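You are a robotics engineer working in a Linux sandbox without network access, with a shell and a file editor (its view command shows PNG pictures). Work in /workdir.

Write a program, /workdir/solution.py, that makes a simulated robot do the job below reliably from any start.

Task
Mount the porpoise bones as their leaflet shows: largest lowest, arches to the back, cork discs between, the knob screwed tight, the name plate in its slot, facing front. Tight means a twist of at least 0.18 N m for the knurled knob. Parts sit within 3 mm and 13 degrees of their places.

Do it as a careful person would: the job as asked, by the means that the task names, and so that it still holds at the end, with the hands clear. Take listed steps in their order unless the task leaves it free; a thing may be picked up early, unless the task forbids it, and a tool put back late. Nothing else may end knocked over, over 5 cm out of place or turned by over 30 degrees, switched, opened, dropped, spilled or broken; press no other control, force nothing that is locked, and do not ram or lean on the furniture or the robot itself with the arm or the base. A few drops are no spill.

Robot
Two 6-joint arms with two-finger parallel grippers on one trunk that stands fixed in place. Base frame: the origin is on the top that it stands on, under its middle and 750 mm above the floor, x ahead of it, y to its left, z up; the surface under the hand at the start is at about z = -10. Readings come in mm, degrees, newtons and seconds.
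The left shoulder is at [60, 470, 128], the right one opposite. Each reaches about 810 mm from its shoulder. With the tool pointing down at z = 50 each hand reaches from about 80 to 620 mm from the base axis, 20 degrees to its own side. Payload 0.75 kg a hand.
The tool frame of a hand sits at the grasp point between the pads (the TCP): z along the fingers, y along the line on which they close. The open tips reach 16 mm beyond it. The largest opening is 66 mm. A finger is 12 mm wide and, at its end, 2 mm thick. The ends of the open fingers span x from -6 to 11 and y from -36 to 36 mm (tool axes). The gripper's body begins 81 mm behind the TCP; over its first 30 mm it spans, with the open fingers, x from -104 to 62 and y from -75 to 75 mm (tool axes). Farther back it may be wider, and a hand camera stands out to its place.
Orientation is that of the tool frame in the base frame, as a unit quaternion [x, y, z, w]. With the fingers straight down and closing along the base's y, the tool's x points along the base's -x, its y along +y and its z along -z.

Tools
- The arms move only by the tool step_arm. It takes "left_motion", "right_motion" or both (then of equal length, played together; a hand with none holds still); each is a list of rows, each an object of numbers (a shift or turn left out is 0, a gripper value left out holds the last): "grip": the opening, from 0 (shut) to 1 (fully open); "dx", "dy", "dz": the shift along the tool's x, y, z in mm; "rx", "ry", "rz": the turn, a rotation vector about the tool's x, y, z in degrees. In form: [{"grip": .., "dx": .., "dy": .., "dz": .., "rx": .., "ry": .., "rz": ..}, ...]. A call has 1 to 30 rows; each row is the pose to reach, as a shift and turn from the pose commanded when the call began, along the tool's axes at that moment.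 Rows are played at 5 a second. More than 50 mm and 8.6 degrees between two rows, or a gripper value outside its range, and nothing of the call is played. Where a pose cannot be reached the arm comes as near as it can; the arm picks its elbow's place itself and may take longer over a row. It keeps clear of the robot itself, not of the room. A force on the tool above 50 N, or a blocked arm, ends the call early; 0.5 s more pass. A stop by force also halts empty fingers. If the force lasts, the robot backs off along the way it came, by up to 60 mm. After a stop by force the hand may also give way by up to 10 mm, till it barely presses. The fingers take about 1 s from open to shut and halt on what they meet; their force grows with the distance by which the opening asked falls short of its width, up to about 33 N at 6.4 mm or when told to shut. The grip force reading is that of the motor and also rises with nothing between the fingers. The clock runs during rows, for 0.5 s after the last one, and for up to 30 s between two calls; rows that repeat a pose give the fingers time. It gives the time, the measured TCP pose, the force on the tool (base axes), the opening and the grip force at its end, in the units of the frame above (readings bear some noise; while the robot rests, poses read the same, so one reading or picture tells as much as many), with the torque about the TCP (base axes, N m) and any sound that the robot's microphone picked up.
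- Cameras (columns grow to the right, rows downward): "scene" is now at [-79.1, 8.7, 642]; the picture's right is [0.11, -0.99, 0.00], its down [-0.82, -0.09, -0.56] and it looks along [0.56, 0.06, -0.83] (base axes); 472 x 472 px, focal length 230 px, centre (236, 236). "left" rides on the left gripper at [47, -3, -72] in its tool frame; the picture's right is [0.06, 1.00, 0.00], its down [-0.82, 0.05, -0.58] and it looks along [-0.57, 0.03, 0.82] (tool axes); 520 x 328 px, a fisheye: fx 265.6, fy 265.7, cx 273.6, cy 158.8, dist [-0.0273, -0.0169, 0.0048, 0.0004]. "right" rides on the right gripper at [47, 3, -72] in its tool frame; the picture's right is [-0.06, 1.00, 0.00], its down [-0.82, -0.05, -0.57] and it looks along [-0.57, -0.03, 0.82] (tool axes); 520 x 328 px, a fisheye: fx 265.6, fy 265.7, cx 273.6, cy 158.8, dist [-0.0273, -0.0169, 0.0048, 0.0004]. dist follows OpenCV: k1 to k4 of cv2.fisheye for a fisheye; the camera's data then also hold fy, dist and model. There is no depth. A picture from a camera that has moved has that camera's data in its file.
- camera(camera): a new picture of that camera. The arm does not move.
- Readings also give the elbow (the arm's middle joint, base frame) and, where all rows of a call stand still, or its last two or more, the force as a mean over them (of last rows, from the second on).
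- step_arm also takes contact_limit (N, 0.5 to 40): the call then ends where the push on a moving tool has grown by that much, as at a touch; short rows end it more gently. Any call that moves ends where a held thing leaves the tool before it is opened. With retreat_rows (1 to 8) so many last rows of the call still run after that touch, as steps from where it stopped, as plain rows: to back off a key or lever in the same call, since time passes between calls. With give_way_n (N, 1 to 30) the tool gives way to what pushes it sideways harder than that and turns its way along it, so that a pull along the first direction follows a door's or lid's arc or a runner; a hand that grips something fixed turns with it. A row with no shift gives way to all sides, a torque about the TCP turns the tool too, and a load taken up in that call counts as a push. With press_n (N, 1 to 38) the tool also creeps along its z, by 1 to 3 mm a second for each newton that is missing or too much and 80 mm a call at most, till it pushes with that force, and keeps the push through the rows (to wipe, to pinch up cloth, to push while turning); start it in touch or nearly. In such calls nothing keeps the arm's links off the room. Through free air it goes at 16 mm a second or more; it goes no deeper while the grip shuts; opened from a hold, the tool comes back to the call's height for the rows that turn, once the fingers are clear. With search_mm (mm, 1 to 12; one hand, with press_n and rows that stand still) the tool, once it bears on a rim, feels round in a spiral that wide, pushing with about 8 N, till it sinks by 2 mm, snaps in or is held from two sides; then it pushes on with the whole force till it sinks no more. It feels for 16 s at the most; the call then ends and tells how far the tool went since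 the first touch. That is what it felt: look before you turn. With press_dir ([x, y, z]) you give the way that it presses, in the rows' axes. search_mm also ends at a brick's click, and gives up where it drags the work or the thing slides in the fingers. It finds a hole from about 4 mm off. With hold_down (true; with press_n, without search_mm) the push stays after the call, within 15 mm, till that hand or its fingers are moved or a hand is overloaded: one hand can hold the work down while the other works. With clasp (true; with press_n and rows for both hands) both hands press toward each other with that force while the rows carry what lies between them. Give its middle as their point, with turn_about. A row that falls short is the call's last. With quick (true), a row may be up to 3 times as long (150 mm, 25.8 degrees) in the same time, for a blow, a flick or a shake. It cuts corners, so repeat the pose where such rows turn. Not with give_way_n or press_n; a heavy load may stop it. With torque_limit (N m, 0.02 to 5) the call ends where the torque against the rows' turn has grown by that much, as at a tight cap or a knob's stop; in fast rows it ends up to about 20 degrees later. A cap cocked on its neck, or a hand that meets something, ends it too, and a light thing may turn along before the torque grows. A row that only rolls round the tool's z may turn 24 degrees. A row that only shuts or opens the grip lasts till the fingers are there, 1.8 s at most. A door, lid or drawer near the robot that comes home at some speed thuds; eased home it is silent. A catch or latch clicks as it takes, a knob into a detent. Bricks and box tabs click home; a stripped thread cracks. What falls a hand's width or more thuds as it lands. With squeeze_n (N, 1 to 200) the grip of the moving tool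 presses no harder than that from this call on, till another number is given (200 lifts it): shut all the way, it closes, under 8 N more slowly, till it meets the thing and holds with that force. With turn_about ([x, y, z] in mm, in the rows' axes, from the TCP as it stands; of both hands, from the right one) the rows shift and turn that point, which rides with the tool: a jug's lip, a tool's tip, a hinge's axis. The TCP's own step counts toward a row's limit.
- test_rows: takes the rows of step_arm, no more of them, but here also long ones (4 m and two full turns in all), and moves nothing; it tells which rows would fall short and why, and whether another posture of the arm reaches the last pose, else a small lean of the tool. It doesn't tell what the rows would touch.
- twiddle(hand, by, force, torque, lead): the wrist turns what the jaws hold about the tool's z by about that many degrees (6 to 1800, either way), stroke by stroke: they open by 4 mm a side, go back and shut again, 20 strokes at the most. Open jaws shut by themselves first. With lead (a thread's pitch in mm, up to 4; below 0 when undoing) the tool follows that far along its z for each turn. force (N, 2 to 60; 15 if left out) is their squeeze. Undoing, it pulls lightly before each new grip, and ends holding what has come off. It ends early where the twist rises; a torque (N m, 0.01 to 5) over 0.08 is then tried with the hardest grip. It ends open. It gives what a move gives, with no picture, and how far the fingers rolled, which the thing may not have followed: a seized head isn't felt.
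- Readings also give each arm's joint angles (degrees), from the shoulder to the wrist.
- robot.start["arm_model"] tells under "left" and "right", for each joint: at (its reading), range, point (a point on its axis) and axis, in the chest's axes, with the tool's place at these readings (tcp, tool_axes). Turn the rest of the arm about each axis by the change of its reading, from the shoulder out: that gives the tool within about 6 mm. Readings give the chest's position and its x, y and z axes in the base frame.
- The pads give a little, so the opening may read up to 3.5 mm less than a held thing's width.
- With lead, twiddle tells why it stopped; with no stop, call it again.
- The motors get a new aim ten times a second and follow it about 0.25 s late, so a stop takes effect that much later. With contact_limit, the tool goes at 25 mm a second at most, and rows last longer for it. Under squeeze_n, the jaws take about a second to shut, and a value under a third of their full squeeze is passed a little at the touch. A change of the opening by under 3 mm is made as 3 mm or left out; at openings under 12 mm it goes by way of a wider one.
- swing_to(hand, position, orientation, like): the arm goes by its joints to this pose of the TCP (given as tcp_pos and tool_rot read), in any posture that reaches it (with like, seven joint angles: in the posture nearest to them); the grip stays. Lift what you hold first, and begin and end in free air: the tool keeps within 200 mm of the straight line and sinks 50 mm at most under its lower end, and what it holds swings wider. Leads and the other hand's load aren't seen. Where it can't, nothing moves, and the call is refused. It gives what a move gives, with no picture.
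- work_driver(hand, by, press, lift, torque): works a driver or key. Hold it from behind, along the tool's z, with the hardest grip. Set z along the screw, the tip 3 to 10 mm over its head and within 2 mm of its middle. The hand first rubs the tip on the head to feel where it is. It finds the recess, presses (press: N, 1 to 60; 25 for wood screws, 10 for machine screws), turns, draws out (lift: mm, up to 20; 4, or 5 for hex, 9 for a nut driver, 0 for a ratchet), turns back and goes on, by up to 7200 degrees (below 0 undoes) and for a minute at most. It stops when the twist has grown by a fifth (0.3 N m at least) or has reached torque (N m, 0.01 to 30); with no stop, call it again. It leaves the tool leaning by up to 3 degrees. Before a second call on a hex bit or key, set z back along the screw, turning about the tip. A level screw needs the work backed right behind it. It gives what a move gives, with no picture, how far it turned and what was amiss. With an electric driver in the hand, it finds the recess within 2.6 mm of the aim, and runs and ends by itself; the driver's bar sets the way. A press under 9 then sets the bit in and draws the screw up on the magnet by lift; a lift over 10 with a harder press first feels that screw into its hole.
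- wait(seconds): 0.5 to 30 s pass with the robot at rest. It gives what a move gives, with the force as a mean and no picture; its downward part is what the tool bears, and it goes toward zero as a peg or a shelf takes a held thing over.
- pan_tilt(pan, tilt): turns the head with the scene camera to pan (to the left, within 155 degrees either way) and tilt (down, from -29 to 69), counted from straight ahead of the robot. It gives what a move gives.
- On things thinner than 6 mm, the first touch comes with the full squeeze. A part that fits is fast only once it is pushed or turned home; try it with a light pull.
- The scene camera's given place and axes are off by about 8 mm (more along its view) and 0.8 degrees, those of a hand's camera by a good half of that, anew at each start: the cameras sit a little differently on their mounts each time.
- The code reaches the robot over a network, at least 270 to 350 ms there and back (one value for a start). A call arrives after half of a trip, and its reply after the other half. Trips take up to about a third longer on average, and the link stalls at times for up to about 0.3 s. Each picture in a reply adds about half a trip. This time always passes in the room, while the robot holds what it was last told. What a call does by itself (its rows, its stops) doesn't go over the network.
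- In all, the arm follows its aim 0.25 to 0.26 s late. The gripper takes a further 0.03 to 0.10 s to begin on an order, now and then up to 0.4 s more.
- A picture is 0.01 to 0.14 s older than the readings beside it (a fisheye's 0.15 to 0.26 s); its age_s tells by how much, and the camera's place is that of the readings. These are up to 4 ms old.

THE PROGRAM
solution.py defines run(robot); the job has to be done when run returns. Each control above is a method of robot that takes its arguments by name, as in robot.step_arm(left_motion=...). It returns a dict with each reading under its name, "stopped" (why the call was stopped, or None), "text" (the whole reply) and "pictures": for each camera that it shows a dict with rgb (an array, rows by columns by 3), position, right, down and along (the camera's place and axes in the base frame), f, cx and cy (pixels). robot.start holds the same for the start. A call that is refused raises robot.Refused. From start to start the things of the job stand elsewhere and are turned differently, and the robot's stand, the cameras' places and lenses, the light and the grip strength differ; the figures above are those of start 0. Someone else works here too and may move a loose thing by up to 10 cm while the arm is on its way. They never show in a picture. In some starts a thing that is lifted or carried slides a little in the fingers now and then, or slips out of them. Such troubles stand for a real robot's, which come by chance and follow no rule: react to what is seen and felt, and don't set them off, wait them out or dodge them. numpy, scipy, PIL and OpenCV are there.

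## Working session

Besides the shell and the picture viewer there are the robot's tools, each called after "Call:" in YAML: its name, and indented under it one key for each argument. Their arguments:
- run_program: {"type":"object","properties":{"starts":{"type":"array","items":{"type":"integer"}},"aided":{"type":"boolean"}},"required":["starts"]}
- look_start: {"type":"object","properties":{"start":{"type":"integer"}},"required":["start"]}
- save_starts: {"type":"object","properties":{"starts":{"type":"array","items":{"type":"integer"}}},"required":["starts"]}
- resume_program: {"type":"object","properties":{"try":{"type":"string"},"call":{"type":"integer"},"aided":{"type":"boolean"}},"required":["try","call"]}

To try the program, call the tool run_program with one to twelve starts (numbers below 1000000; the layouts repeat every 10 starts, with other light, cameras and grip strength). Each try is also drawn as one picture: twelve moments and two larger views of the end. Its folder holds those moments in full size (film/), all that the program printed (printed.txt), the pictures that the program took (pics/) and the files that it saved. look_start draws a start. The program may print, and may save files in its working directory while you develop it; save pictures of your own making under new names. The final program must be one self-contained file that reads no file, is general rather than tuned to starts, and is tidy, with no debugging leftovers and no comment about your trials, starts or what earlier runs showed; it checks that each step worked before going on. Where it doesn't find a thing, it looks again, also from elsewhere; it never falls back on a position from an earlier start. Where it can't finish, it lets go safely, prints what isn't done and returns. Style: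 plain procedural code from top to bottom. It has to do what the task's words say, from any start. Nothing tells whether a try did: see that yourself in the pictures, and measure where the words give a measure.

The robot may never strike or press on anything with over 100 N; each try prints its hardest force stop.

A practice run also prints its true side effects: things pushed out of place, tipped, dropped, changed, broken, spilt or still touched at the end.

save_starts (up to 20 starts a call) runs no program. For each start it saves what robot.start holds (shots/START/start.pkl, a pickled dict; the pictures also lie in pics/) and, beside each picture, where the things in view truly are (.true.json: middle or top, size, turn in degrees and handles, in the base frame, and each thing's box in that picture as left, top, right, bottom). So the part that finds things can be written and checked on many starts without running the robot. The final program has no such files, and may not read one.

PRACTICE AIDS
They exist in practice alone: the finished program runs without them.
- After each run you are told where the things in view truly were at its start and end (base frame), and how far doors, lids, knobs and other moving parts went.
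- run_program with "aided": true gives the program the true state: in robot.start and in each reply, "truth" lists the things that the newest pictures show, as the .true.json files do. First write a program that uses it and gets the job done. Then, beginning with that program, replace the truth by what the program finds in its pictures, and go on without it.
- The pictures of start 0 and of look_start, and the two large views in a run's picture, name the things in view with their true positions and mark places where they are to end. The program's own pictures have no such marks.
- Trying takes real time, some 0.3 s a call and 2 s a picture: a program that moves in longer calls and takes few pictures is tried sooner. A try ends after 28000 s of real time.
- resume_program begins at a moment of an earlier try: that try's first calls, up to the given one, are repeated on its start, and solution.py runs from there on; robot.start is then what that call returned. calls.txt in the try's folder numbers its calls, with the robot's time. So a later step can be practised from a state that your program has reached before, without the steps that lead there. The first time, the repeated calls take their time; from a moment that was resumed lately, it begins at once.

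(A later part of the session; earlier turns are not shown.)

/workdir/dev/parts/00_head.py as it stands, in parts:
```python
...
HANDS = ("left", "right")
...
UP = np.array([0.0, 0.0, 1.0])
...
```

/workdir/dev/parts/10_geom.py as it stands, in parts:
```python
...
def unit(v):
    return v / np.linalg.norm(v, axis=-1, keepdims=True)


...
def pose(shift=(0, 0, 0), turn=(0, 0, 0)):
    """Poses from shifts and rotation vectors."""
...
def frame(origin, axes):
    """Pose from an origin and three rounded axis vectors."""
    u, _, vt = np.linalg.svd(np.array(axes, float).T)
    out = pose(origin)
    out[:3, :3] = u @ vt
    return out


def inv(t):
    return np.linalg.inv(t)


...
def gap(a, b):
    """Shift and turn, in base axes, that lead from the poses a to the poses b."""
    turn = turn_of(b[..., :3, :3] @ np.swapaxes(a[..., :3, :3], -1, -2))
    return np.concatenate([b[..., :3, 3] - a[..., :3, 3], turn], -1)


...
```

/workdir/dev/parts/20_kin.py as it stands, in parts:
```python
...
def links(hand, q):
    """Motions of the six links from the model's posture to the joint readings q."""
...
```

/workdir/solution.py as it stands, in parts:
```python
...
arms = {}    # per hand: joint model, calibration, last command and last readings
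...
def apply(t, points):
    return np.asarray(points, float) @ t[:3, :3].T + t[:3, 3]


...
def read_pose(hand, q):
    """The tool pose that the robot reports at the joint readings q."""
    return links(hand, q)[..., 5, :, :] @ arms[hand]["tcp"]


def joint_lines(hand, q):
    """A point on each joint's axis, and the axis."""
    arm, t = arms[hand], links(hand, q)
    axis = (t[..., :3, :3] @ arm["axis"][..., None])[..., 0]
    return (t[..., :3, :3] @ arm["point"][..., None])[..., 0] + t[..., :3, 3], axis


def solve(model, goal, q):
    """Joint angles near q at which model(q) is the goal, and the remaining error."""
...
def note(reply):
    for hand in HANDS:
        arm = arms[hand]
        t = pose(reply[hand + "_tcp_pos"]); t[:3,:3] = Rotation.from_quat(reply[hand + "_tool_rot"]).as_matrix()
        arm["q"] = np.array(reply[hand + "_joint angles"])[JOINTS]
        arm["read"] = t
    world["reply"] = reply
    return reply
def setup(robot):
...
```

Call:
run_program:
  starts: [1,2,8,14,25,29]

```text
start 1: the program ran to its end; ended at 167 s after 111 calls; force stops 0; side effects: none; picture: runs/009_start1/film.png
truly, at the start (base frame, mm): largest vertebra middle [329.0, -262.0, 14.0], turned -90.0 degrees; cork disc middle [133.0, 27.0, 13.0], turned -94.0 degrees; second largest vertebra middle [354.0, 138.0, 13.0], turned -100.0 degrees; cork disc middle [130.0, -22.0, 13.0], turned -94.0 degrees; third largest vertebra middle [239.0, 195.0, 13.0], turned 125.0 degrees; cork disc middle [126.0, -71.0, 13.0], turned -94.0 degrees; third smallest vertebra middle [105.0, -340.0, 9.0], turned 141.0 degrees; cork disc middle [123.0, -121.0, 13.0], turned -94.0 degrees; second smallest vertebra middle [225.0, -161.0, 12.0], turned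 -87.0 degrees; cork disc middle [119.0, -170.0, 13.0], turned -94.0 degrees; smallest vertebra middle [178.0, 62.0, 11.0], turned 177.0 degrees; name plate middle [136.0, 135.0, 15.0], turned -94.0 degrees; knurled knob middle [114.0, -249.0, 12.0], turned -94.0 degrees
truly, at the end (base frame, mm): largest vertebra middle [329.0, -262.0, 14.0], turned -90.0 degrees; cork disc middle [133.0, 27.0, 13.0], turned -94.0 degrees; second largest vertebra middle [354.0, 138.0, 13.0], turned -100.0 degrees; cork disc middle [130.0, -22.0, 13.0], turned -94.0 degrees; third largest vertebra middle [239.0, 195.0, 13.0], turned 125.0 degrees; cork disc middle [126.0, -71.0, 13.0], turned -94.0 degrees; third smallest vertebra middle [105.0, -340.0, 9.0], turned 141.0 degrees; cork disc middle [123.0, -121.0, 13.0], turned -94.0 degrees; second smallest vertebra middle [225.0, -161.0, 12.0], turned -87.0 degrees; cork disc middle [119.0, -170.0, 13.0], turned -94.0 degrees; smallest vertebra middle [178.0, 62.0, 11.0], turned 177.0 degrees; name plate middle [136.0, 135.0, 15.0], turned -94.0 degrees; knurled knob middle [114.0, -249.0, 12.0], turned -94.0 degrees; bone display stand middle [256.0, -56.0, 102.0], turned -94.0 degrees

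start 2: the program ran to its end; ended at 172 s after 111 calls; force stops 0; side effects: none; picture: runs/009_start2/film.png
truly, at the start (base frame, mm): largest vertebra middle [477.0, -180.0, 14.0], turned -88.0 degrees; cork disc middle [265.0, 34.0, 12.0], turned -89.0 degrees; second largest vertebra middle [435.0, 196.0, 13.0], turned 91.0 degrees; cork disc middle [266.0, -14.0, 12.0], turned -89.0 degrees; third largest vertebra middle [325.0, 194.0, 12.0], turned 97.0 degrees; cork disc middle [267.0, -61.0, 12.0], turned -89.0 degrees; third smallest vertebra middle [328.0, -313.0, 12.0], turned 176.0 degrees; cork disc middle [268.0, -109.0, 12.0], turned -89.0 degrees; second smallest vertebra middle [316.0, -180.0, 12.0], turned -109.0 degrees; cork disc middle [270.0, -157.0, 12.0], turned -89.0 degrees; smallest vertebra middle [397.0, 70.0, 11.0], turned -94.0 degrees; name plate middle [258.0, 139.0, 15.0], turned -89.0 degrees; knurled knob middle [243.0, -224.0, 12.0], turned 24.0 degrees; bone display stand middle [391.0, -34.0, 99.0], turned -89.0 degrees
truly, at the end (base frame, mm): largest vertebra middle [477.0, -180.0, 14.0], turned -88.0 degrees; cork disc middle [265.0, 34.0, 12.0], turned -89.0 degrees; second largest vertebra middle [435.0, 196.0, 13.0], turned 91.0 degrees; cork disc middle [266.0, -14.0, 12.0], turned -89.0 degrees; third largest vertebra middle [325.0, 194.0, 12.0], turned 97.0 degrees; cork disc middle [267.0, -61.0, 12.0], turned -89.0 degrees; third smallest vertebra middle [328.0, -313.0, 12.0], turned 176.0 degrees; cork disc middle [268.0, -109.0, 12.0], turned -89.0 degrees; second smallest vertebra middle [316.0, -180.0, 12.0], turned -109.0 degrees; cork disc middle [270.0, -157.0, 12.0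], turned -89.0 degrees; smallest vertebra middle [397.0, 70.0, 11.0], turned -94.0 degrees; name plate middle [258.0, 139.0, 15.0], turned -89.0 degrees; knurled knob middle [243.0, -224.0, 12.0], turned 24.0 degrees

start 8: the program ran to its end; ended at 172 s after 111 calls; force stops 0; side effects: none; picture: runs/009_start8/film.png
truly, at the start (base frame, mm): largest vertebra middle [417.0, -325.0, 15.0], turned -90.0 degrees; cork disc middle [205.0, -9.0, 14.0], turned -94.0 degrees; second largest vertebra middle [447.0, 111.0, 15.0], turned -100.0 degrees; cork disc middle [201.0, -63.0, 14.0], turned -94.0 degrees; third largest vertebra middle [329.0, 126.0, 14.0], turned -171.0 degrees; cork disc middle [197.0, -116.0, 14.0], turned -94.0 degrees; third smallest vertebra middle [284.0, -379.0, 14.0], turned -107.0 degrees; cork disc middle [193.0, -170.0, 14.0], turned -94.0 degrees; second smallest vertebra middle [305.0, -214.0, 13.0], turned -87.0 degrees; cork disc middle [189.0, -223.0, 14.0], turned -94.0 degrees; smallest vertebra middle [357.0, 17.0, 13.0], turned -99.0 degrees; name plate middle [209.0, 109.0, 17.0], turned -94.0 degrees; knurled knob middle [183.0, -288.0, 13.0], turned 40.0 degrees; bone display stand middle [338.0, -100.0, 112.0], turned -94.0 degrees; tail bone leaflet middle [603.0, -120.0, 128.0], turned -94.0 degrees; tail bone project board middle [435.0, -107.0, 4.0], turned -94.0 degrees
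truly, at the end (base frame, mm): largest vertebra middle [417.0, -325.0, 15.0], turned -90.0 degrees; cork disc middle [205.0, -9.0, 14.0], turned -94.0 degrees; second largest vertebra middle [447.0, 111.0, 15.0], turned -100.0 degrees; cork disc middle [201.0, -63.0, 14.0], turned -94.0 degrees; third largest vertebra middle [329.0, 126.0, 14.0], turned -171.0 degrees; cork disc middle [197.0, -116.0, 14.0], turned -94.0 degrees; third smallest vertebra middle [284.0, -379.0, 14.0], turned -107.0 degrees; cork disc middle [193.0, -170.0, 14.0], turned -94.0 degrees; second smallest vertebra middle [305.0, -214.0, 13.0], turned -87.0 degrees; cork disc middle [189.0, -223.0, 14.0], turned -94.0 degrees; smallest vertebra middle [357.0, 17.0, 13.0], turned -99.0 degrees; name plate middle [209.0, 109.0, 17.0], turned -94.0 degrees; knurled knob middle [183.0, -288.0, 13.0], turned 40.0 degrees; bone display stand middle [338.0, -100.0, 112.0], turned -94.0 degrees

start 14: the program ran to its end; ended at 173 s after 111 calls; force stops 0; side effects: none; picture: runs/009_start14/film.png
truly, at the start (base frame, mm): largest vertebra middle [462.0, -371.0, 15.0], turned -162.0 degrees; cork disc middle [224.0, 25.0, 14.0], turned -94.0 degrees; second largest vertebra middle [454.0, 142.0, 15.0], turned -100.0 degrees; cork disc middle [220.0, -26.0, 14.0], turned -94.0 degrees; third largest vertebra middle [323.0, 154.0, 14.0], turned -89.0 degrees; cork disc middle [217.0, -77.0, 14.0], turned -94.0 degrees; third smallest vertebra middle [308.0, -342.0, 14.0], turned 92.0 degrees; cork disc middle [214.0, -128.0, 14.0], turned -94.0 degrees; second smallest vertebra middle [405.0, -227.0, 13.0], turned 58.0 degrees; cork disc middle [210.0,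 -179.0, 14.0], turned -94.0 degrees; smallest vertebra middle [308.0, 56.0, 13.0], turned -100.0 degrees; name plate middle [226.0, 139.0, 17.0], turned -94.0 degrees; knurled knob middle [213.0, -232.0, 13.0], turned 15.0 degrees; bone display stand middle [352.0, -60.0, 108.0], turned -94.0 degrees
truly, at the end (base frame, mm): largest vertebra middle [462.0, -371.0, 15.0], turned -162.0 degrees; cork disc middle [224.0, 25.0, 14.0], turned -94.0 degrees; second largest vertebra middle [454.0, 142.0, 15.0], turned -100.0 degrees; cork disc middle [220.0, -26.0, 14.0], turned -94.0 degrees; third largest vertebra middle [323.0, 154.0, 14.0], turned -89.0 degrees; cork disc middle [217.0, -77.0, 14.0], turned -94.0 degrees; third smallest vertebra middle [308.0, -342.0, 14.0], turned 92.0 degrees; cork disc middle [214.0, -128.0, 14.0], turned -94.0 degrees; second smallest vertebra middle [405.0, -227.0, 13.0], turned 58.0 degrees; cork disc middle [210.0, -179.0, 14.0], turned -94.0 degrees; smallest vertebra middle [308.0, 56.0, 13.0], turned -100.0 degrees; name plate middle [226.0, 139.0, 17.0], turned -94.0 degrees; knurled knob middle [213.0, -232.0, 13.0], turned 15.0 degrees

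start 25: the program ran to its end; ended at 169 s after 111 calls; force stops 0; side effects: none; picture: runs/009_start25/film.png
truly, at the start (base frame, mm): largest vertebra middle [371.0, -222.0, 10.0], turned -79.0 degrees; cork disc middle [119.0, 29.0, 9.0], turned -83.0 degrees; second largest vertebra middle [300.0, 135.0, 10.0], turned -94.0 degrees; cork disc middle [125.0, -21.0, 9.0], turned -83.0 degrees; third largest vertebra middle [272.0, 271.0, 5.0], turned -62.0 degrees; cork disc middle [131.0, -71.0, 9.0], turned -83.0 degrees; third smallest vertebra middle [249.0, -280.0, 9.0], turned 126.0 degrees; cork disc middle [137.0, -121.0, 9.0], turned -83.0 degrees; second smallest vertebra middle [248.0, -141.0, 8.0], turned -76.0 degrees; cork disc middle [143.0, -171.0, 9.0], turned -83.0 degrees; smallest vertebra middle [364.0, -56.0, 8.0], turned -170.0 degrees; name plate middle [101.0, 138.0, 11.0], turned -83.0 degrees; knurled knob middle [153.0, -250.0, 8.0], turned -83.0 degrees
truly, at the end (base frame, mm): largest vertebra middle [371.0, -222.0, 10.0], turned -79.0 degrees; cork disc middle [119.0, 29.0, 9.0], turned -83.0 degrees; second largest vertebra middle [300.0, 135.0, 10.0], turned -94.0 degrees; cork disc middle [125.0, -21.0, 9.0], turned -83.0 degrees; third largest vertebra middle [272.0, 271.0, 5.0], turned -62.0 degrees; cork disc middle [131.0, -71.0, 9.0], turned -83.0 degrees; third smallest vertebra middle [249.0, -280.0, 9.0], turned 126.0 degrees; cork disc middle [137.0, -121.0, 9.0], turned -83.0 degrees; second smallest vertebra middle [248.0, -141.0, 8.0], turned -76.0 degrees; cork disc middle [143.0, -171.0, 9.0], turned -83.0 degrees; smallest vertebra middle [364.0, -56.0, 8.0], turned -170.0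 degrees; name plate middle [101.0, 138.0, 11.0], turned -83.0 degrees; knurled knob middle [153.0, -250.0, 8.0], turned -83.0 degrees

start 29: the program ran to its end; ended at 171 s after 111 calls; force stops 0; side effects: none; picture: runs/009_start29/film.png
truly, at the start (base frame, mm): largest vertebra middle [455.0, -243.0, 10.0], turned -79.0 degrees; cork disc middle [189.0, 26.0, 9.0], turned -83.0 degrees; second largest vertebra middle [403.0, 188.0, 10.0], turned -89.0 degrees; cork disc middle [195.0, -27.0, 9.0], turned -83.0 degrees; third largest vertebra middle [267.0, 176.0, 9.0], turned -78.0 degrees; cork disc middle [201.0, -80.0, 9.0], turned -83.0 degrees; third smallest vertebra middle [344.0, -263.0, 8.0], turned 22.0 degrees; cork disc middle [207.0, -133.0, 9.0], turned -83.0 degrees; second smallest vertebra middle [325.0, -156.0, 8.0], turned -76.0 degrees; cork disc middle [214.0, -186.0, 9.0], turned -83.0 degrees; smallest vertebra middle [333.0, 79.0, 7.0], turned -88.0 degrees; name plate middle [171.0, 142.0, 12.0], turned -83.0 degrees; knurled knob middle [223.0, -271.0, 8.0], turned -83.0 degrees; bone display stand middle [336.0, -38.0, 106.0], turned -83.0 degrees; tail bone project board middle [432.0, -27.0, -2.0], turned -83.0 degrees; tail bone leaflet middle [598.0, -8.0, 124.0], turned -83.0 degrees
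truly, at the end (base frame, mm): largest vertebra middle [455.0, -243.0, 10.0], turned -79.0 degrees; cork disc middle [189.0, 26.0, 9.0], turned -83.0 degrees; second largest vertebra middle [403.0, 188.0, 10.0], turned -89.0 degrees; cork disc middle [195.0, -27.0, 9.0], turned -83.0 degrees; third largest vertebra middle [267.0, 176.0, 9.0], turned -78.0 degrees; cork disc middle [201.0, -80.0, 9.0], turned -83.0 degrees; third smallest vertebra middle [344.0, -263.0, 8.0], turned 22.0 degrees; cork disc middle [207.0, -133.0, 9.0], turned -83.0 degrees; second smallest vertebra middle [325.0, -156.0, 8.0], turned -76.0 degrees; cork disc middle [214.0, -186.0, 9.0], turned -83.0 degrees; smallest vertebra middle [333.0, 79.0, 7.0], turned -88.0 degrees; name plate middle [171.0, 142.0, 12.0], turned -83.0 degrees; knurled knob middle [223.0, -271.0, 8.0], turned -83.0 degrees
```

```bash
cd /workdir; ls runs/009_start1/pics | head -8; python3 - <<'E'
import pickle,numpy as np,cv2
D=pickle.load(open('runs/009_start1/log.pkl','rb'))
ims=[cv2.resize(e['pic']['rgb'][::-1,::-1,::-1],None,fx=.6,fy=.6,interpolation=cv2.INTER_AREA) for e in D['log'] if e['hand']=='right'][:25]
cv2.imwrite('v/m1.png',np.vstack([np.hstack(ims[i:i+5]) for i in range(0,25,5)]))
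E
```

```text
000_left.json
000_left.png
000_right.json
000_right.png
000_scene.json
000_scene.png
006_scene.json
006_scene.png
```

View /workdir/v/m1.png

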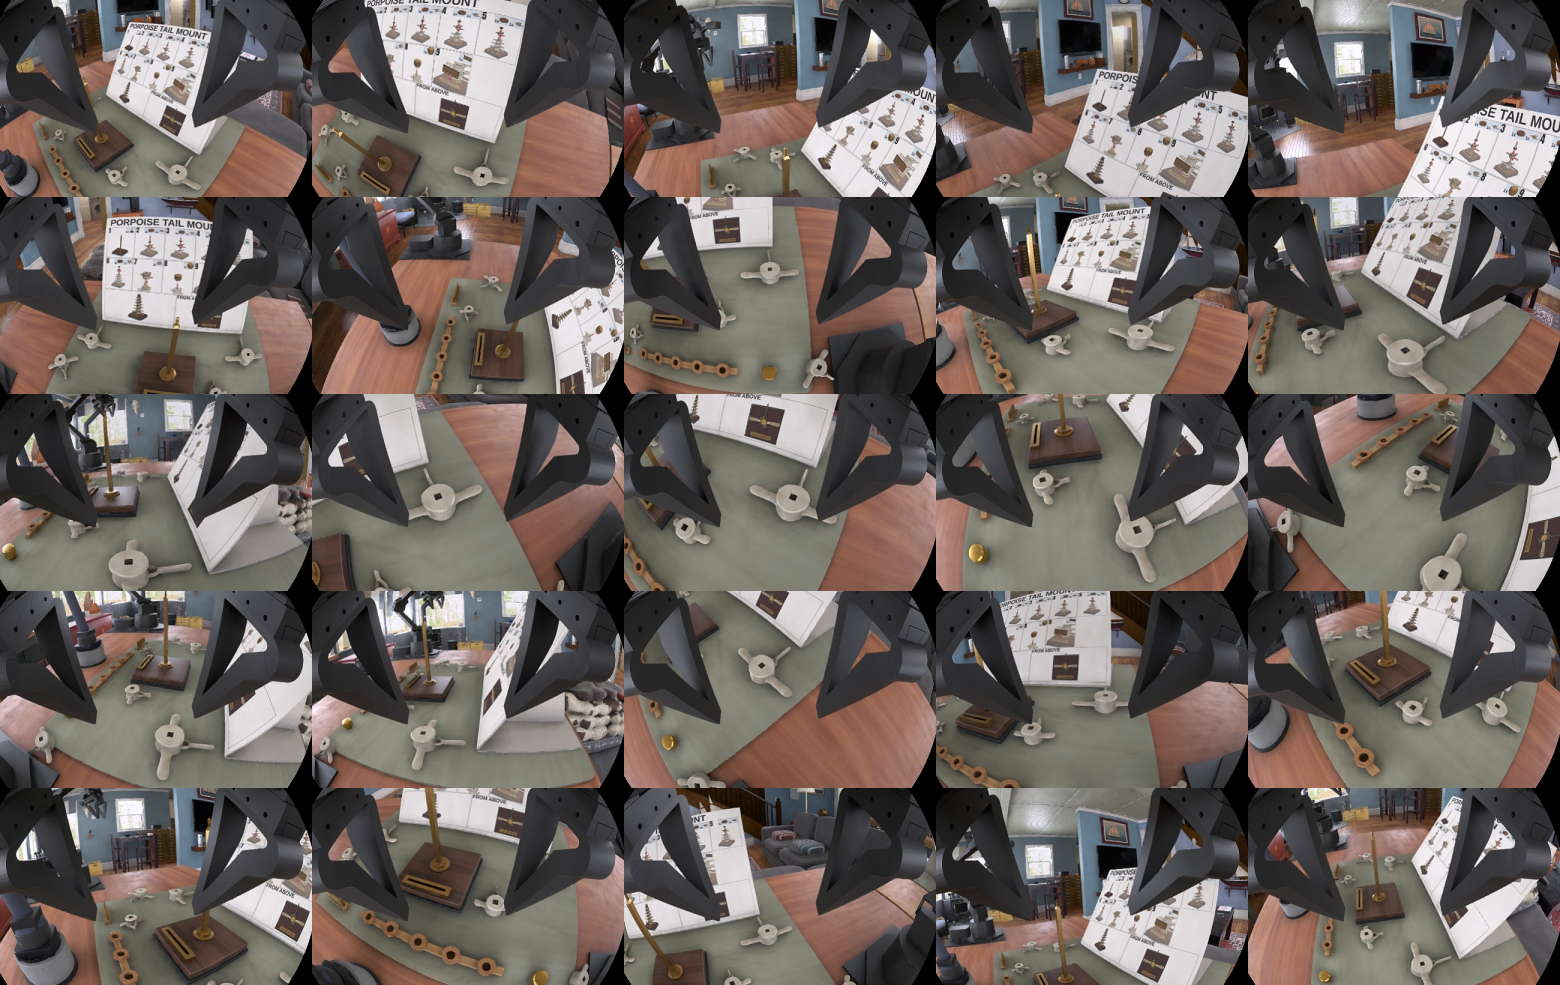

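```bash
cd /workdir; cp solution.py dev/x1full.py; cat > dev/lagfit.py <<'E'
import pickle,numpy as np,sys,glob
sys.path.insert(0,'dev')
import x1full as s
np.set_printoptions(precision=3,suppress=True,linewidth=200)
class R: pass
rows=[]
for f in sorted(glob.glob('runs/009_*/log.pkl')):
    D=pickle.load(open(f,'rb')); r=R(); r.start=D['start']; s.setup(r)
    for hand in s.HANDS:
        E=[e for e in D['log'] if e['hand']==hand]
        L=[];G=[];Sg=[]
        for e in E:
            s.note(e['reply']); a=s.arms[hand]
            q=s.solve(lambda q:s.read_pose(hand,q),a['read'],a['q'])[0]
            pt,ax=s.joint_lines(hand,q); T=s.read_pose(hand,q)
            elbow=pt[2]; wrist=pt[4]
            # unit masses: elbow, wrist, hand point, hand side offset
            def tq(p,upto): return np.array([np.cross(p-pt[j],-s.UP)@ax[j] if j<=upto else 0 for j in range(6)])/1000
            G.append([tq(elbow,1),tq(wrist,2),tq(s.apply(T,[0,0,-110]),5),tq(s.apply(T,[-100,0,-110]),5)-tq(s.apply(T,[0,0,-110]),5)])
            L.append(e['aim']-q); Sg.append(np.clip((e['aim']-e['before'])/1,-1,1))
        L=np.array(L);G=np.array(G);Sg=np.array(Sg)
        out=[]
        for j in range(6):
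            A=np.c_[G[:,:,j],Sg[:,j],np.ones(len(L))*.02]
            x=np.linalg.lstsq(A,L[:,j],rcond=1e-3)[0]
            out.append((x[4],(A@x-L[:,j]).std()))
        print(f[9:16],hand,'fric',np.array(out)[:,0],'res',np.array(out)[:,1])
        rows.append((L,G,Sg))
L,G,Sg=[np.concatenate(a) for a in zip(*rows)]
for j in range(6):
    A=np.c_[G[:,:,j],Sg[:,j],np.ones(len(L))]
    x=np.linalg.lstsq(A,L[:,j],rcond=1e-4)[0]
    print(j,x,(A@x-L[:,j]).std())
E
python3 dev/lagfit.py
```

```text
start1/ left fric [0.306 0.403 0.576 0.341 0.291 0.483] res [0.24  0.203 0.204 0.327 0.222 0.418]
start1/ right fric [0.32  0.464 0.668 0.189 0.201 0.618] res [0.245 0.237 0.235 0.228 0.25  0.355]
start14 left fric [0.297 0.343 0.575 0.285 0.073 0.502] res [0.268 0.221 0.286 0.254 0.25  0.402]
start14 right fric [0.258 0.442 0.591 0.298 0.223 0.576] res [0.243 0.169 0.24  0.241 0.217 0.379]
start2/ left fric [0.341 0.415 0.506 0.162 0.166 0.553] res [0.251 0.18  0.191 0.252 0.21  0.355]
start2/ right fric [0.276 0.446 0.531 0.235 0.114 0.646] res [0.257 0.132 0.197 0.181 0.197 0.332]
start25 left fric [0.257 0.477 0.592 0.145 0.246 0.513] res [0.152 0.204 0.162 0.248 0.201 0.25 ]
start25 right fric [0.283 0.49  0.572 0.287 0.195 0.439] res [0.155 0.168 0.142 0.219 0.178 0.259]
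start29 left fric [0.294 0.465 0.644 0.165 0.259 0.458] res [0.239 0.295 0.316 0.211 0.234 0.315]
start29 right fric [0.362 0.48  0.625 0.281 0.156 0.464] res [0.189 0.187 0.22  0.276 0.26  0.421]
start8/ left fric [0.39  0.43  0.637 0.359 0.155 0.413] res [0.184 0.165 0.208 0.236 0.216 0.331]
start8/ right fric [0.417 0.484 0.57  0.315 0.32  0.395] res [0.206 0.196 0.209 0.242 0.227 0.375]
0 [ 0.    -0.    -0.     0.     0.317  0.028] 0.22997891840988788
1 [-3.905  0.234  1.453 -1.462  0.445 -0.905] 0.21972188556765782
2 [ 0.    -4.457  0.974 -1.117  0.591  0.424] 0.24381861351740328
3 [ 0.    -0.    -6.436 -0.172  0.256  0.033] 0.2534900234565727
4 [ 0.    -0.    -5.318  0.623  0.2   -0.014] 0.240545907807695
5 [ 0.    -0.    -0.023 51.068  0.504  0.033] 0.36416939224333
```

```bash
cd /workdir; cat > dev/cal1.py <<'E'
import pickle,numpy as np,sys,glob,cv2,time
sys.path.insert(0,'dev')
import x1full as s
from x1full import *
np.set_printoptions(precision=2,suppress=True,linewidth=220)
class R: pass
def rays(pic, uv):
    xy=(np.asarray(uv,float)-[pic['cx'],pic['cy']])/[pic['f'],pic['fy']]
    rd=np.linalg.norm(xy,axis=-1,keepdims=True)+1e-9; th=rd
    for i in range(8): th=rd/np.polyval(np.r_[pic['dist'][::-1],1],th*th)
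    return np.concatenate([xy/rd*np.sin(th),np.cos(th)],-1)
def load(f):
    D=pickle.load(open(f,'rb')); r=R(); r.start=D['start']; s.setup(r)
    V=[]
    for hand in HANDS:
        E=[e for e in D['log'] if e['hand']==hand]
        ms=[]
        for e in E:
            s.note(e['reply']); p=e['pic']
            e['cam']=frame(p['position'],[p['right'],p['down'],p['along']]); ms.append(inv(arms[hand]['read'])@e['cam']); e['q0']=arms[hand]['q']
        ms=np.array(ms); m=np.median(ms,0); m=frame(m[:3,3],m[:3,:3].T); arms[hand]['mount']=m
        #print(hand,'mount scatter',gap(m,ms).std(0),np.abs(gap(m,ms)).max(0))
        for e in E:
            e['q']=solve(lambda q:read_pose(hand,q)@m,e['cam'],e['q0'])[0]
        V+=E
    return D,V
def features(V):
    sift=cv2.SIFT_create(900,contrastThreshold=0.02)
    for hand in HANDS:
        E=[e for e in V if e['hand']==hand]
        mx=np.percentile(np.array([e['pic']['rgb'].max(2) for e in E]),85,axis=0)
        mask=cv2.erode((mx>125).astype(np.uint8),np.ones((9,9),np.uint8))
        cv2.imwrite('v/mask_%s.png'%hand,mask*255)
        for e in E:
            k,d=sift.detectAndCompute(cv2.cvtColor(e['pic']['rgb'],cv2.COLOR_RGB2GRAY),mask)
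            e['uv']=np.array([a.pt for a in k])-0.25; e['ray']=rays(e['pic'],e['uv']); e['desc']=np.sqrt(d/d.sum(1,keepdims=True))
    M=[]
    for i,a in enumerate(V):
        for j,b in enumerate(V[:i]):
            if a['cam'][:3,2]@b['cam'][:3,2]<0.3: continue
            sim=a['desc']@b['desc'].T
            best=sim.argmax(1); two=np.partition(sim,-2,axis=1)[:,-2:]
            ok=((1-two[:,1])<0.55*(1-two[:,0]))&(sim.argmax(0)[best]==np.arange(len(best)))
            ia=np.flatnonzero(ok)
            if len(ia)<8: continue
            M.append(np.c_[np.full(len(ia),i),np.full(len(ia),j),ia,best[ia]])
    return np.vstack(M)
def torque(hand,q):
    pt,ax=joint_lines(hand,q); T=read_pose(hand,q)
    def tq(p,upto): return np.einsum('...ji,...ji->...j',np.cross(p[...,None,:]-pt,-UP),ax)*(np.arange(6)<=upto)/1000
    return 0.6*tq(pt[...,2,:],1)+0.6*tq(pt[...,4,:],2)+0.7*tq((T@[-10,0,-110,1])[...,:3],5)
# params per arm
NAMES=dict(off=(6,1.5),mt=(3,4),mr=(3,0.8),sag=(6,None),bt=(3,3),br=(2,0.5),gain=(6,0.5),len=(3,1.5),lag=(6,0.5),tw=(6,.3))
SAGS=np.array([1e-3,2,3,10,10,30])
def sig(use):
    out=[]
    for k,(n,v) in NAMES.items():
        out+=list((SAGS if k=='sag' else np.full(n,v))*(1 if k in use else 0))
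    return np.array(out)
NP=len(sig(()))
def unpack(x):
    o={};i=0
    for k,(n,v) in NAMES.items(): o[k]=x[i:i+n]; i+=n
    return o
def cams(hand,Q,x,TQ,LG):
    p=unpack(x); arm=arms[hand]
    q=Q+p['off']+p['sag']*TQ+p['gain']*(Q-[60,-10,110,0,70,0])/100+p['lag']*LG
    L=links(hand,q); T=L[:,5]@arm['tcp']
    pt,ax=joint_lines(hand,q)
    T[:,:3,3]+=p['len'][0]*unit(pt[:,2]-pt[:,1])+p['len'][1]*ax[:,3]+p['len'][2]*np.cross(ax[:,2],ax[:,3])
    B=pose(arm['point'][0]+p['bt'],np.r_[p['br'],0])@pose(-arm['point'][0])
    return B@T@pose(p['mt'])@arm['mount']@pose(turn=p['mr'])
def allcams(V,x):
    out=[]
    for k,hand in enumerate(HANDS):
        E=[e for e in V if e['hand']==hand]; Q=np.array([e['q'] for e in E])
        if 'tq' not in E[0]:
            for e,t in zip(E,torque(hand,Q)): e['tq']=t
        out.append(cams(hand,Q,x[k*NP:(k+1)*NP],np.array([e['tq'] for e in E]),np.sign([e['aim']-e['before'] for e in E])))
    return np.concatenate(out)
def epi(C,M,A,B):
    a=np.einsum('nij,nj->ni',C[M[:,0],:3,:3],A); b=np.einsum('nij,nj->ni',C[M[:,1],:3,:3],B)
    t=C[M[:,1],:3,3]-C[M[:,0],:3,3]
    na=np.cross(t,a); nb=np.cross(t,b)
    return 265*(na*b).sum(1)/np.sqrt((na*na).sum(1)+(nb*nb).sum(1)+1e-6)
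def fit(V,M,use,x=None):
    A=np.array([V[i]['ray'][k] for i,k in M[:,[0,2]]]);B=np.array([V[i]['ray'][k] for i,k in M[:,[1,3]]])
    sg=np.tile(sig(use),2); free=np.flatnonzero(sg)
    sc=(12,8,5,3,2,1.4,1,.7,.5,.5,.5,.5) if x is None else (1,.7,.5,.5,.5)
    x=np.zeros(2*NP) if x is None else x*(sg>0)
    for c in sc:
        r=epi(allcams(V,x),M,A,B); J=np.zeros((len(r),len(free)))
        for n,i in enumerate(free):
            y=x.copy(); y[i]+=sg[i]*1e-3; J[:,n]=(epi(allcams(V,y),M,A,B)-r)/1e-3
        w=1/(1+(r/c)**2)**2/c**2*0.2
        H=J.T@(J*w[:,None])+np.eye(len(free))
        x[free]-=np.linalg.solve(H,J.T@(r*w)+x[free]/sg[free])*sg[free]
    r=epi(allcams(V,x),M,A,B)
    return x,r
if __name__=='__main__':
  for f in sys.argv[1:]:
    t=time.time(); D,V=load(f); M=features(V); print(f,len(M),time.time()-t)
    base=('off','mt','mr')
    x0,r=fit(V,M,base+('sag','bt','br'))
    inl=np.abs(r)<2.5
    for use in (base,base+('sag',),base+('sag','bt','br'),base+('sag','lag'),base+('sag','gain'),base+('sag','len')):
        x,r=fit(V,M,use,x0)
        print(use[3:],'inl',inl.sum(),'med',np.median(np.abs(r[inl])).round(3))
        for k in range(2):
            p=unpack(x[k*NP:(k+1)*NP]); 
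            if use[-1]!='mr': print('    ',' '.join('%s %s'%(n,p[n]) for n in (use if use[-1]=='sag' else use[4:])))
E
time python3 dev/cal1.py runs/009_start1/log.pkl runs/009_start2/log.pkl
```

```text
runs/009_start1/log.pkl 24366 3.3309223651885986
() inl 17629 med 0.262
('sag',) inl 17629 med 0.249
     off [ 1.22 -0.25  0.25 -4.73  0.16  2.05] mt [-4.37  1.16  4.48] mr [-0.32  0.65 -0.29] sag [ 0.   -0.1  -0.41  2.68  3.53 12.41]
     off [ 0.54 -0.24  0.25 -0.03 -1.67  0.61] mt [ 1.8  -1.52 -7.97] mr [0.19 0.13 0.37] sag [ 0.    0.03 -0.81  2.58  1.07 -2.82]
('sag', 'bt', 'br') inl 17629 med 0.243
     bt [-0.16 -0.55 -0.53] br [0.24 0.26]
     bt [0.16 0.55 0.53] br [-0.   -0.26]
('sag', 'lag') inl 17629 med 0.219
     lag [-0.01 -0.02 -0.01  0.05 -0.05  0.02]
     lag [-0.01  0.02  0.01 -0.06 -0.02  0.01]
('sag', 'gain') inl 17629 med 0.241
     gain [-0.07 -0.3   0.31 -0.3   0.16 -0.26]
     gain [ 0.37  0.07  0.17 -0.01  0.09  0.07]
('sag', 'len') inl 17629 med 0.242
     len [ 0.14 -1.23  0.67]
     len [ 0.39 -0.27 -0.44]
runs/009_start2/log.pkl 13002 2.7012081146240234
() inl 9978 med 0.243
('sag',) inl 9978 med 0.234
     off [-1.64 -0.1   0.11  3.45  1.88 -0.83] mt [ 0.6  -3.4  -1.18] mr [-0.02  0.07  0.48] sag [ 0.    0.07 -0.94 -0.31  1.02  0.56]
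     off [ 0.94 -0.04 -0.02 -1.79 -0.83 -1.08] mt [ 1.54  4.16 -2.54] mr [-0.32  0.24 -0.38] sag [ 0.    0.15  0.18  2.93 -0.68  1.4 ]
('sag', 'bt', 'br') inl 9978 med 0.233
     bt [ 0.61  0.63 -0.19] br [-0.05 -0.02]
     bt [-0.61 -0.63  0.19] br [0.13 0.02]
('sag', 'lag') inl 9978 med 0.226
     lag [-0.   -0.02 -0.   -0.02  0.    0.02]
     lag [ 0.01 -0.01 -0.01 -0.01  0.   -0.03]
('sag', 'gain') inl 9978 med 0.229
     gain [ 0.37  0.06 -0.14 -0.25 -0.12  0.04]
     gain [ 0.09 -0.06 -0.26 -0.24 -0.28  0.01]
('sag', 'len') inl 9978 med 0.23
     len [-0.5 -0.9  0.5]
     len [-0.56 -0.01  0.48]
real	0m23.599s
user	0m34.856s
sys	0m0.670s
```

```bash
cd /workdir; cat > dev/cal2.py <<'E'
from cal1 import *
import cal1
from scipy import sparse
def freefit(V,M,C0,sj):
    # per-picture joint deviations, prior sj
    A=np.array([V[i]['ray'][k] for i,k in M[:,[0,2]]]);B=np.array([V[i]['ray'][k] for i,k in M[:,[1,3]]])
    n=len(V); d=np.zeros((n,6))
    pts=[];axs=[]
    for e in V:
        p,a=joint_lines(e['hand'],e['q']); pts.append(p);axs.append(a)
    pts=np.array(pts);axs=np.array(axs)
    def C(d):
        T=C0
        for j in range(5,-1,-1): T=pose(pts[:,j],axs[:,j]*d[:,j:j+1])@pose(-pts[:,j])@T
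        return T
    for c in (1.5,1,.7,.5,.5,.5,.5,.5):
        C1=C(d); r=epi(C1,M,A,B); J=np.zeros((len(r),n*6))
        for j in range(6):
            e=d.copy(); e[:,j]+=1e-3; C2=C(e); both=np.concatenate([C1,C2])
            J[np.arange(len(r)),M[:,0]*6+j]=(epi(both,M+[n,0,0,0],A,B)-r)/1e-3
            J[np.arange(len(r)),M[:,1]*6+j]=(epi(both,M+[0,n,0,0],A,B)-r)/1e-3
        w=1/(1+(r/c)**2)**2/c**2*0.5
        J=sparse.csr_matrix(J)
        H=(J.T@sparse.diags(w)@J).toarray()+np.eye(n*6)/sj**2
        d-=np.linalg.solve(H,J.T@(r*w)+d.ravel()/sj**2).reshape(n,6)
    return d,np.sqrt(np.diag(np.linalg.inv(H))).reshape(n,6),epi(C(d),M,A,B),C(d)
if __name__=='__main__':
  out=[]
  for f in sys.argv[1:]:
    D,V=load(f); M=features(V)
    x,r=fit(V,M,('off','mt','mr','sag'))
    C0=allcams(V,x); inl=np.abs(r)<2.5
    d,sd,r2,C1=freefit(V,M[inl],C0,0.25)
    print(f,np.median(np.abs(r[inl])).round(3),np.median(np.abs(r2)).round(3),'rms d',d.std(0),'sd',np.median(sd,0),'cam gap rms',gap(C0,C1).std(0))
    for k in range(2):
        p=unpack(x[k*NP:(k+1)*NP]); print('    ',' '.join('%s %s'%(n,p[n]) for n in ('off','mt','mr','sag')))
    out.append(dict(f=f,d=d,sd=sd,tq=np.array([e['tq'] for e in V]),mv=np.array([e['aim']-e['before'] for e in V]),lag=np.array([e['aim']-e['q'] for e in V]),q=np.array([e['q'] for e in V]),x=x,C=C1,C0=C0,hand=[e['hand'] for e in V]))
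  pickle.dump(out,open('dev/cal2.pkl','wb'))
E
cd /workdir; time python3 dev/cal2.py runs/009_start*/log.pkl; python3 -c "import matplotlib; print(matplotlib.__version__)"
```

```text
runs/009_start1/log.pkl 0.248 0.168 rms d [0.05 0.07 0.06 0.08 0.07 0.05] sd [0.1  0.09 0.11 0.1  0.13 0.15] cam gap rms [0.25 0.34 0.32 0.06 0.07 0.07]
     off [ 1.25 -0.2   0.29 -4.73  0.14  2.04] mt [-4.34  1.23  4.54] mr [-0.34  0.65 -0.29] sag [ 0.   -0.11 -0.5   3.17  3.82 13.54]
     off [ 0.56 -0.25  0.21 -0.03 -1.66  0.6 ] mt [ 1.77 -1.58 -8.04] mr [0.2  0.14 0.38] sag [ 0.    0.08 -0.7   2.78  1.01 -3.26]
runs/009_start14/log.pkl 0.244 0.188 rms d [0.04 0.07 0.06 0.07 0.06 0.07] sd [0.11 0.11 0.12 0.1  0.14 0.14] cam gap rms [0.29 0.3  0.3  0.05 0.06 0.09]
     off [ 0.05 -0.04 -0.17 -0.91  2.01 -2.44] mt [ 7.68  2.11 -5.03] mr [ 0.23 -0.4   0.47] sag [ 0.    0.04  0.03  4.25  3.17 -0.12]
     off [ 1.14  0.7   0.17 -2.29  0.16 -0.93] mt [-8.8  -2.73  3.45] mr [-0.03  0.26 -0.04] sag [ 0.    0.08 -1.38  0.06 -0.37  1.65]
runs/009_start2/log.pkl 0.234 0.189 rms d [0.04 0.05 0.04 0.05 0.05 0.03] sd [0.12 0.13 0.14 0.11 0.15 0.17] cam gap rms [0.22 0.23 0.19 0.06 0.04 0.04]
     off [-1.64 -0.11  0.11  3.45  1.88 -0.83] mt [ 0.61 -3.4  -1.15] mr [-0.03  0.07  0.48] sag [ 0.    0.07 -0.93 -0.28  1.03  0.57]
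     off [ 0.93 -0.04 -0.02 -1.79 -0.83 -1.08] mt [ 1.56  4.13 -2.53] mr [-0.32  0.24 -0.38] sag [ 0.    0.15  0.19  2.95 -0.69  1.39]
runs/009_start25/log.pkl 0.253 0.175 rms d [0.04 0.07 0.05 0.06 0.07 0.05] sd [0.1  0.09 0.11 0.1  0.13 0.15] cam gap rms [0.23 0.32 0.3  0.06 0.05 0.06]
     off [ 0.31  0.04 -0.07 -1.33  1.55 -1.38] mt [-2.43  1.95  1.95] mr [-0.14 -0.19  0.27] sag [ 0.   -0.16  0.77 -0.53 -1.34 -0.48]
     off [ 0.36  0.13  0.04 -0.35  0.96 -0.39] mt [ 3.98  5.05 -3.41] mr [-0.04  0.09 -0.27] sag [ 0.   -0.02 -0.38  1.86  0.98  3.89]
runs/009_start29/log.pkl 0.23 0.177 rms d [0.04 0.06 0.05 0.05 0.06 0.05] sd [0.1  0.09 0.11 0.09 0.13 0.14] cam gap rms [0.26 0.25 0.26 0.04 0.05 0.06]
     off [-0.36 -0.53  0.24  1.7  -0.07  2.3 ] mt [-2.28 -2.04  6.78] mr [ 0.22  0.24 -0.55] sag [ 0.    0.07 -0.94 -1.93 -0.69  0.44]
     off [-0.46 -0.49 -0.15  0.67  1.51 -0.18] mt [-2.34  1.82  3.55] mr [0.03 0.5  0.21] sag [ 0.    0.12 -0.37 -1.57  0.12  5.45]
runs/009_start8/log.pkl 0.257 0.183 rms d [0.04 0.05 0.06 0.05 0.06 0.06] sd [0.1  0.1  0.12 0.1  0.14 0.14] cam gap rms [0.21 0.25 0.3  0.05 0.05 0.06]
     off [ 0.29  0.41 -0.84 -2.22  2.49 -0.22] mt [ 5.6   0.24 -6.82] mr [-0.87 -0.05  0.02] sag [ 0.   -0.17 -0.26  1.    0.73 -1.07]
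     off [ 0.68 -0.03 -0.66 -0.44 -0.18  2.53] mt [-6.08  3.18  3.82] mr [-0.04 -0.49  0.39] sag [ 0.    0.    0.19 -0.01 -0.29  3.  ]
real	0m35.624s
user	0m53.124s
sys	0m1.085s
Traceback (most recent call last):
  File "<string>", line 1, in <module>
    import matplotlib; print(matplotlib.__version__)
    ^^^^^^^^^^^^^^^^^
ModuleNotFoundError: No module named 'matplotlib'
```

```bash
cd /workdir; cat > dev/cal3.py <<'E'
from cal1 import *
def project(pic,P):
    r=np.linalg.norm(P[...,:2],axis=-1,keepdims=True)+1e-9; th=np.arctan2(r,P[...,2:])
    return P[...,:2]/r*th*np.polyval(np.r_[pic['dist'][::-1],1],th*th)*[pic['f'],pic['fy']]+[pic['cx'],pic['cy']]
if __name__=='__main__':
  O=pickle.load(open('dev/cal2.pkl','rb')); tiles=[]
  for o in O:
    D,V=load(o['f'])
    for k,hand in enumerate(HANDS):
        E=[e for e in V if e['hand']==hand]; p=unpack(o['x'][k*NP:(k+1)*NP])
        mount=pose(p['mt'])@arms[hand]['mount']@pose(turn=p['mr'])
        im=np.percentile(np.array([e['pic']['rgb'] for e in E]),60,axis=0)
        im=(255*(im/255)**0.6).astype(np.uint8)
        row=[]
        for sg in (-1,1):
            P=np.array([[-4,33*sg,16],[8,33*sg,16],[8,35*sg,16],[32,33*sg,-45],[-22,33*sg,-45]]);uv=project(E[0]['pic'],apply(inv(mount),P))
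            c=uv[:2].mean(0).round().astype(int); x0,y0=c[0]-25,c[1]-25
            t=cv2.resize(im[y0:y0+50,x0:x0+50],None,fx=5,fy=5,interpolation=cv2.INTER_CUBIC)
            w=((uv-[x0,y0]+.5)*5-.5).round().astype(int)
            for a in w[:3]: cv2.circle(t,tuple(map(int,a)),2,(255,0,0),-1)
            row.append(t)
        tiles.append(np.hstack(row))
        print(o['f'],hand,D['start']['pictures'][hand]['cx'],D['start']['pictures'][hand]['f'],E[0]['reply'][hand+'_gripper_width'])
  cv2.imwrite('v/m1.png',np.vstack([np.hstack(tiles[i:i+3]) for i in range(0,12,3)])[...,::-1])
E
python3 dev/cal3.py
```

```text
runs/009_start1/log.pkl left 273.6 265.6 66.0
runs/009_start1/log.pkl right 273.6 265.6 66.0
runs/009_start14/log.pkl left 273.6 265.6 65.9
runs/009_start14/log.pkl right 273.6 265.6 65.9
runs/009_start2/log.pkl left 273.6 265.6 65.9
runs/009_start2/log.pkl right 273.6 265.6 65.9
runs/009_start25/log.pkl left 273.6 265.6 66.0
runs/009_start25/log.pkl right 273.6 265.6 66.0
runs/009_start29/log.pkl left 273.6 265.6 65.9
runs/009_start29/log.pkl right 273.6 265.6 65.9
runs/009_start8/log.pkl left 273.6 265.6 66.0
runs/009_start8/log.pkl right 273.6 265.6 66.0
```

View /workdir/v/m1.png

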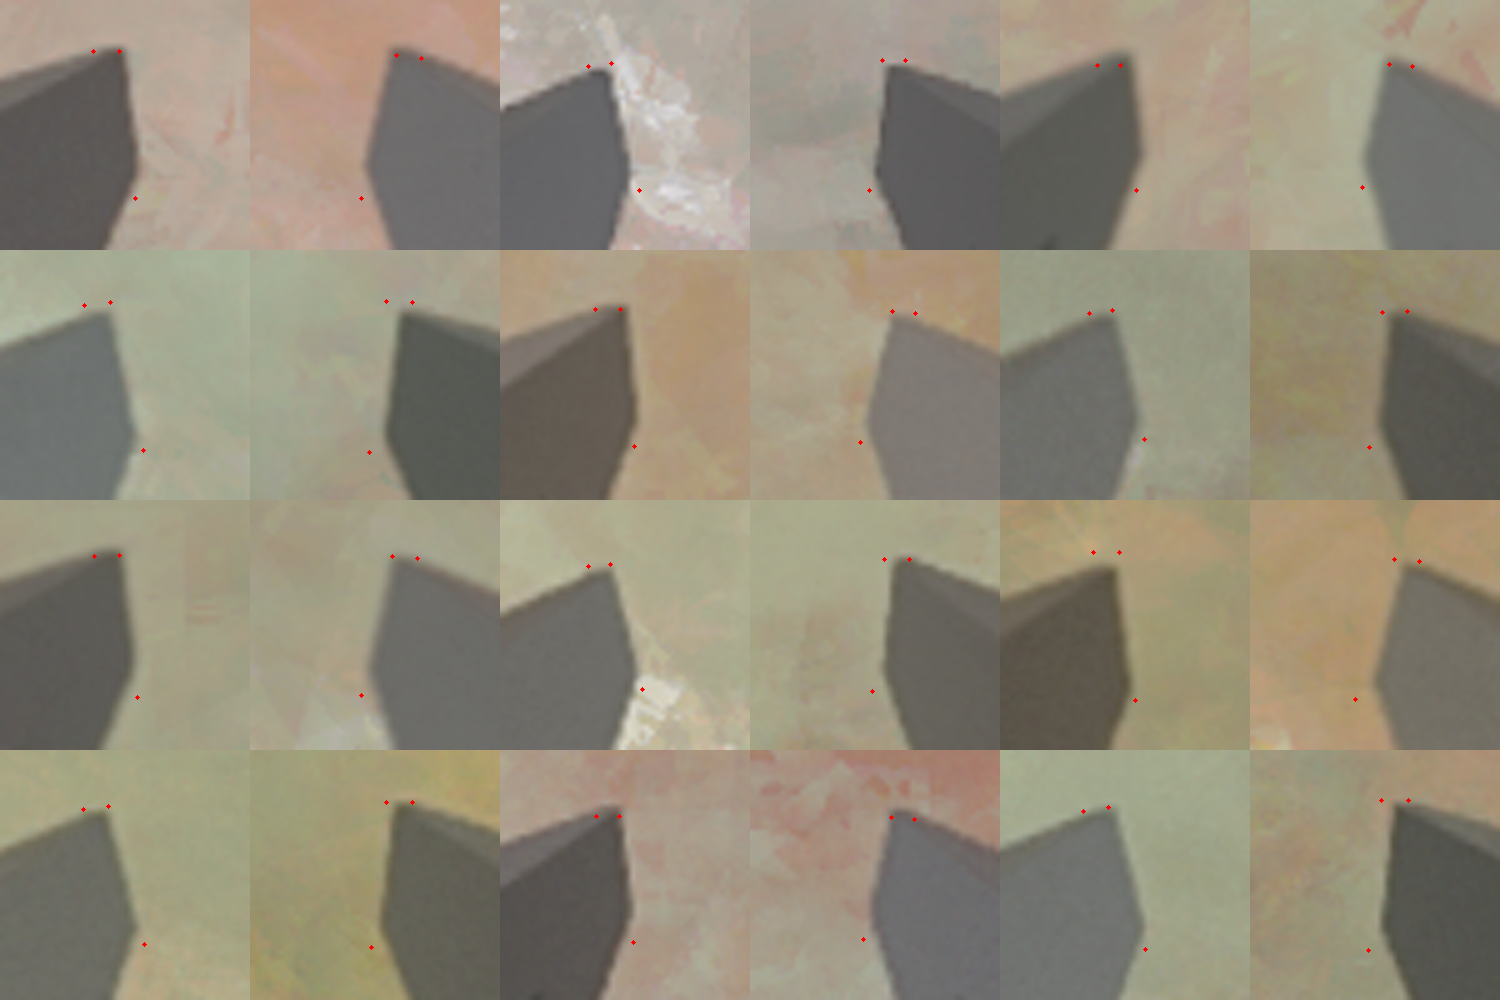

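```bash
cd /workdir; cat > dev/cal4.py <<'E'
from cal1 import *
import cal1
def fit2(V,M,use,x,lens=True):
    UA=np.array([V[i]['uv'][k] for i,k in M[:,[0,2]]]);UB=np.array([V[i]['uv'][k] for i,k in M[:,[1,3]]])
    hd=np.array([HANDS.index(e['hand']) for e in V]); pic=V[0]['pic']
    sg=np.r_[np.tile(sig(use),2),np.tile([3,3,3,3,.01],2)*lens]; free=np.flatnonzero(sg)
    x=np.r_[x,np.zeros(10)]*(sg>0)
    def R(U,i,l):
        out=np.zeros((len(U),3))
        for k in range(2):
            p=dict(pic); p['f']+=l[k,0];p['fy']+=l[k,0]+l[k,1]*0;p['cx']+=l[k,2];p['cy']+=l[k,3];p['dist']=p['dist']+[l[k,4],0,0,0]
            out[hd[i]==k]=rays(p,U[hd[i]==k])
        return out
    def res(x,AB=None):
        l=x[-10:].reshape(2,5)
        AB=AB or (R(UA,M[:,0],l),R(UB,M[:,1],l))
        return epi(allcams(V,x[:-10]),M,*AB),AB
    for c in (1,.7,.5,.5,.5,.5):
        r,AB=res(x); J=np.zeros((len(r),len(free)))
        for n,i in enumerate(free):
            y=x.copy(); y[i]+=sg[i]*1e-3; J[:,n]=(res(y,AB if i<2*NP else None)[0]-r)/1e-3
        w=1/(1+(r/c)**2)**2/c**2*0.2
        H=J.T@(J*w[:,None])+np.eye(len(free))
        x[free]-=np.linalg.solve(H,J.T@(r*w)+x[free]/sg[free])*sg[free]
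    return x,res(x)[0]
if __name__=='__main__':
  O=pickle.load(open('dev/cal2.pkl','rb'))
  for o in O:
    D,V=load(o['f']); M=features(V)
    x,r=fit2(V,M,('off','mt','mr','sag'),o['x'],False); inl=np.abs(r)<2.5
    x,r2=fit2(V,M[inl],('off','mt','mr','sag'),o['x'],True)
    print(o['f'],np.median(np.abs(r[inl])).round(3),np.median(np.abs(r2)).round(3))
    for k in range(2):
        p=unpack(x[k*NP:(k+1)*NP]); print('    ',' '.join('%s %s'%(n,p[n]) for n in ('off','mt','sag')),x[-10:].reshape(2,5)[k]*[1,1,1,1,100])
E
time python3 dev/cal4.py
```

```text
runs/009_start1/log.pkl 0.249 0.238
     off [ 1.18 -0.2   0.24 -4.73  0.1   2.11] mt [-4.28  1.24  3.44] sag [ 0.   -0.05 -0.32  3.79  4.88  8.43] [ 1.01  0.    0.68  2.07 -0.16]
     off [ 0.51 -0.13  0.14 -0.03 -1.69  0.61] mt [ 2.27 -1.45 -7.95] sag [ 0.    0.01 -0.63  3.58  2.16 -1.38] [ 0.7   0.   -0.07 -0.5  -0.23]
runs/009_start14/log.pkl 0.244 0.24
     off [ 0.05 -0.06 -0.18 -0.92  1.99 -2.38] mt [ 8.02  2.28 -6.33] sag [0.   0.09 0.1  4.36 3.41 0.16] [ 0.77  0.    0.73  0.91 -0.05]
     off [ 1.13  0.75  0.03 -2.29  0.17 -1.05] mt [-8.28 -2.5   3.87] sag [ 0.    0.07 -1.12  0.62 -0.01  3.29] [ 0.38  0.    1.16 -0.38 -0.15]
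runs/009_start2/log.pkl 0.234 0.233
     off [-1.67 -0.1   0.1   3.45  1.86 -0.82] mt [ 1.02 -3.31 -1.71] sag [ 0.    0.1  -0.89 -0.08  1.49  1.24] [ 0.63  0.    0.19  0.41 -0.13]
     off [ 0.92  0.01 -0.06 -1.79 -0.86 -1.14] mt [ 2.05  4.06 -2.75] sag [0.   0.15 0.26 3.44 0.27 1.55] [ 0.69  0.    0.27  0.42 -0.18]
runs/009_start25/log.pkl 0.253 0.253
     off [ 0.3   0.03 -0.06 -1.33  1.55 -1.31] mt [-2.18  2.13  1.84] sag [ 0.   -0.16  0.76 -0.34 -1.5   0.35] [ 0.03  0.    0.83 -0.53  0.07]
     off [ 0.37  0.15  0.02 -0.35  0.96 -0.42] mt [ 3.81  5.02 -3.32] sag [ 0.   -0.02 -0.34  1.82  0.95  3.33] [-0.    0.    0.27  0.24 -0.1 ]
runs/009_start29/log.pkl 0.23 0.227
     off [-0.39 -0.53  0.28  1.7  -0.07  2.36] mt [-2.36 -1.89  6.7 ] sag [ 0.    0.08 -1.02 -1.71 -0.58  0.05] [-0.12  0.    0.71  0.13  0.09]
     off [-0.45 -0.45 -0.21  0.66  1.5  -0.26] mt [-1.72  2.    3.13] sag [ 0.    0.11 -0.27 -1.35  0.64  6.64] [ 0.79  0.    0.83  0.02 -0.19]
runs/009_start8/log.pkl 0.256 0.251
     off [ 0.27  0.44 -0.86 -2.22  2.45 -0.21] mt [ 6.28  0.26 -6.85] sag [ 0.   -0.18 -0.17  1.52  0.98  0.11] [ 0.49  0.    0.15 -0.79 -0.14]
     off [ 0.69 -0.03 -0.7  -0.44 -0.21  2.46] mt [-5.58  3.27  3.1 ] sag [0.   0.03 0.32 0.57 0.37 3.57] [ 0.96  0.    0.6   0.91 -0.19]
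real	0m34.905s
user	0m51.869s
sys	0m1.108s
```

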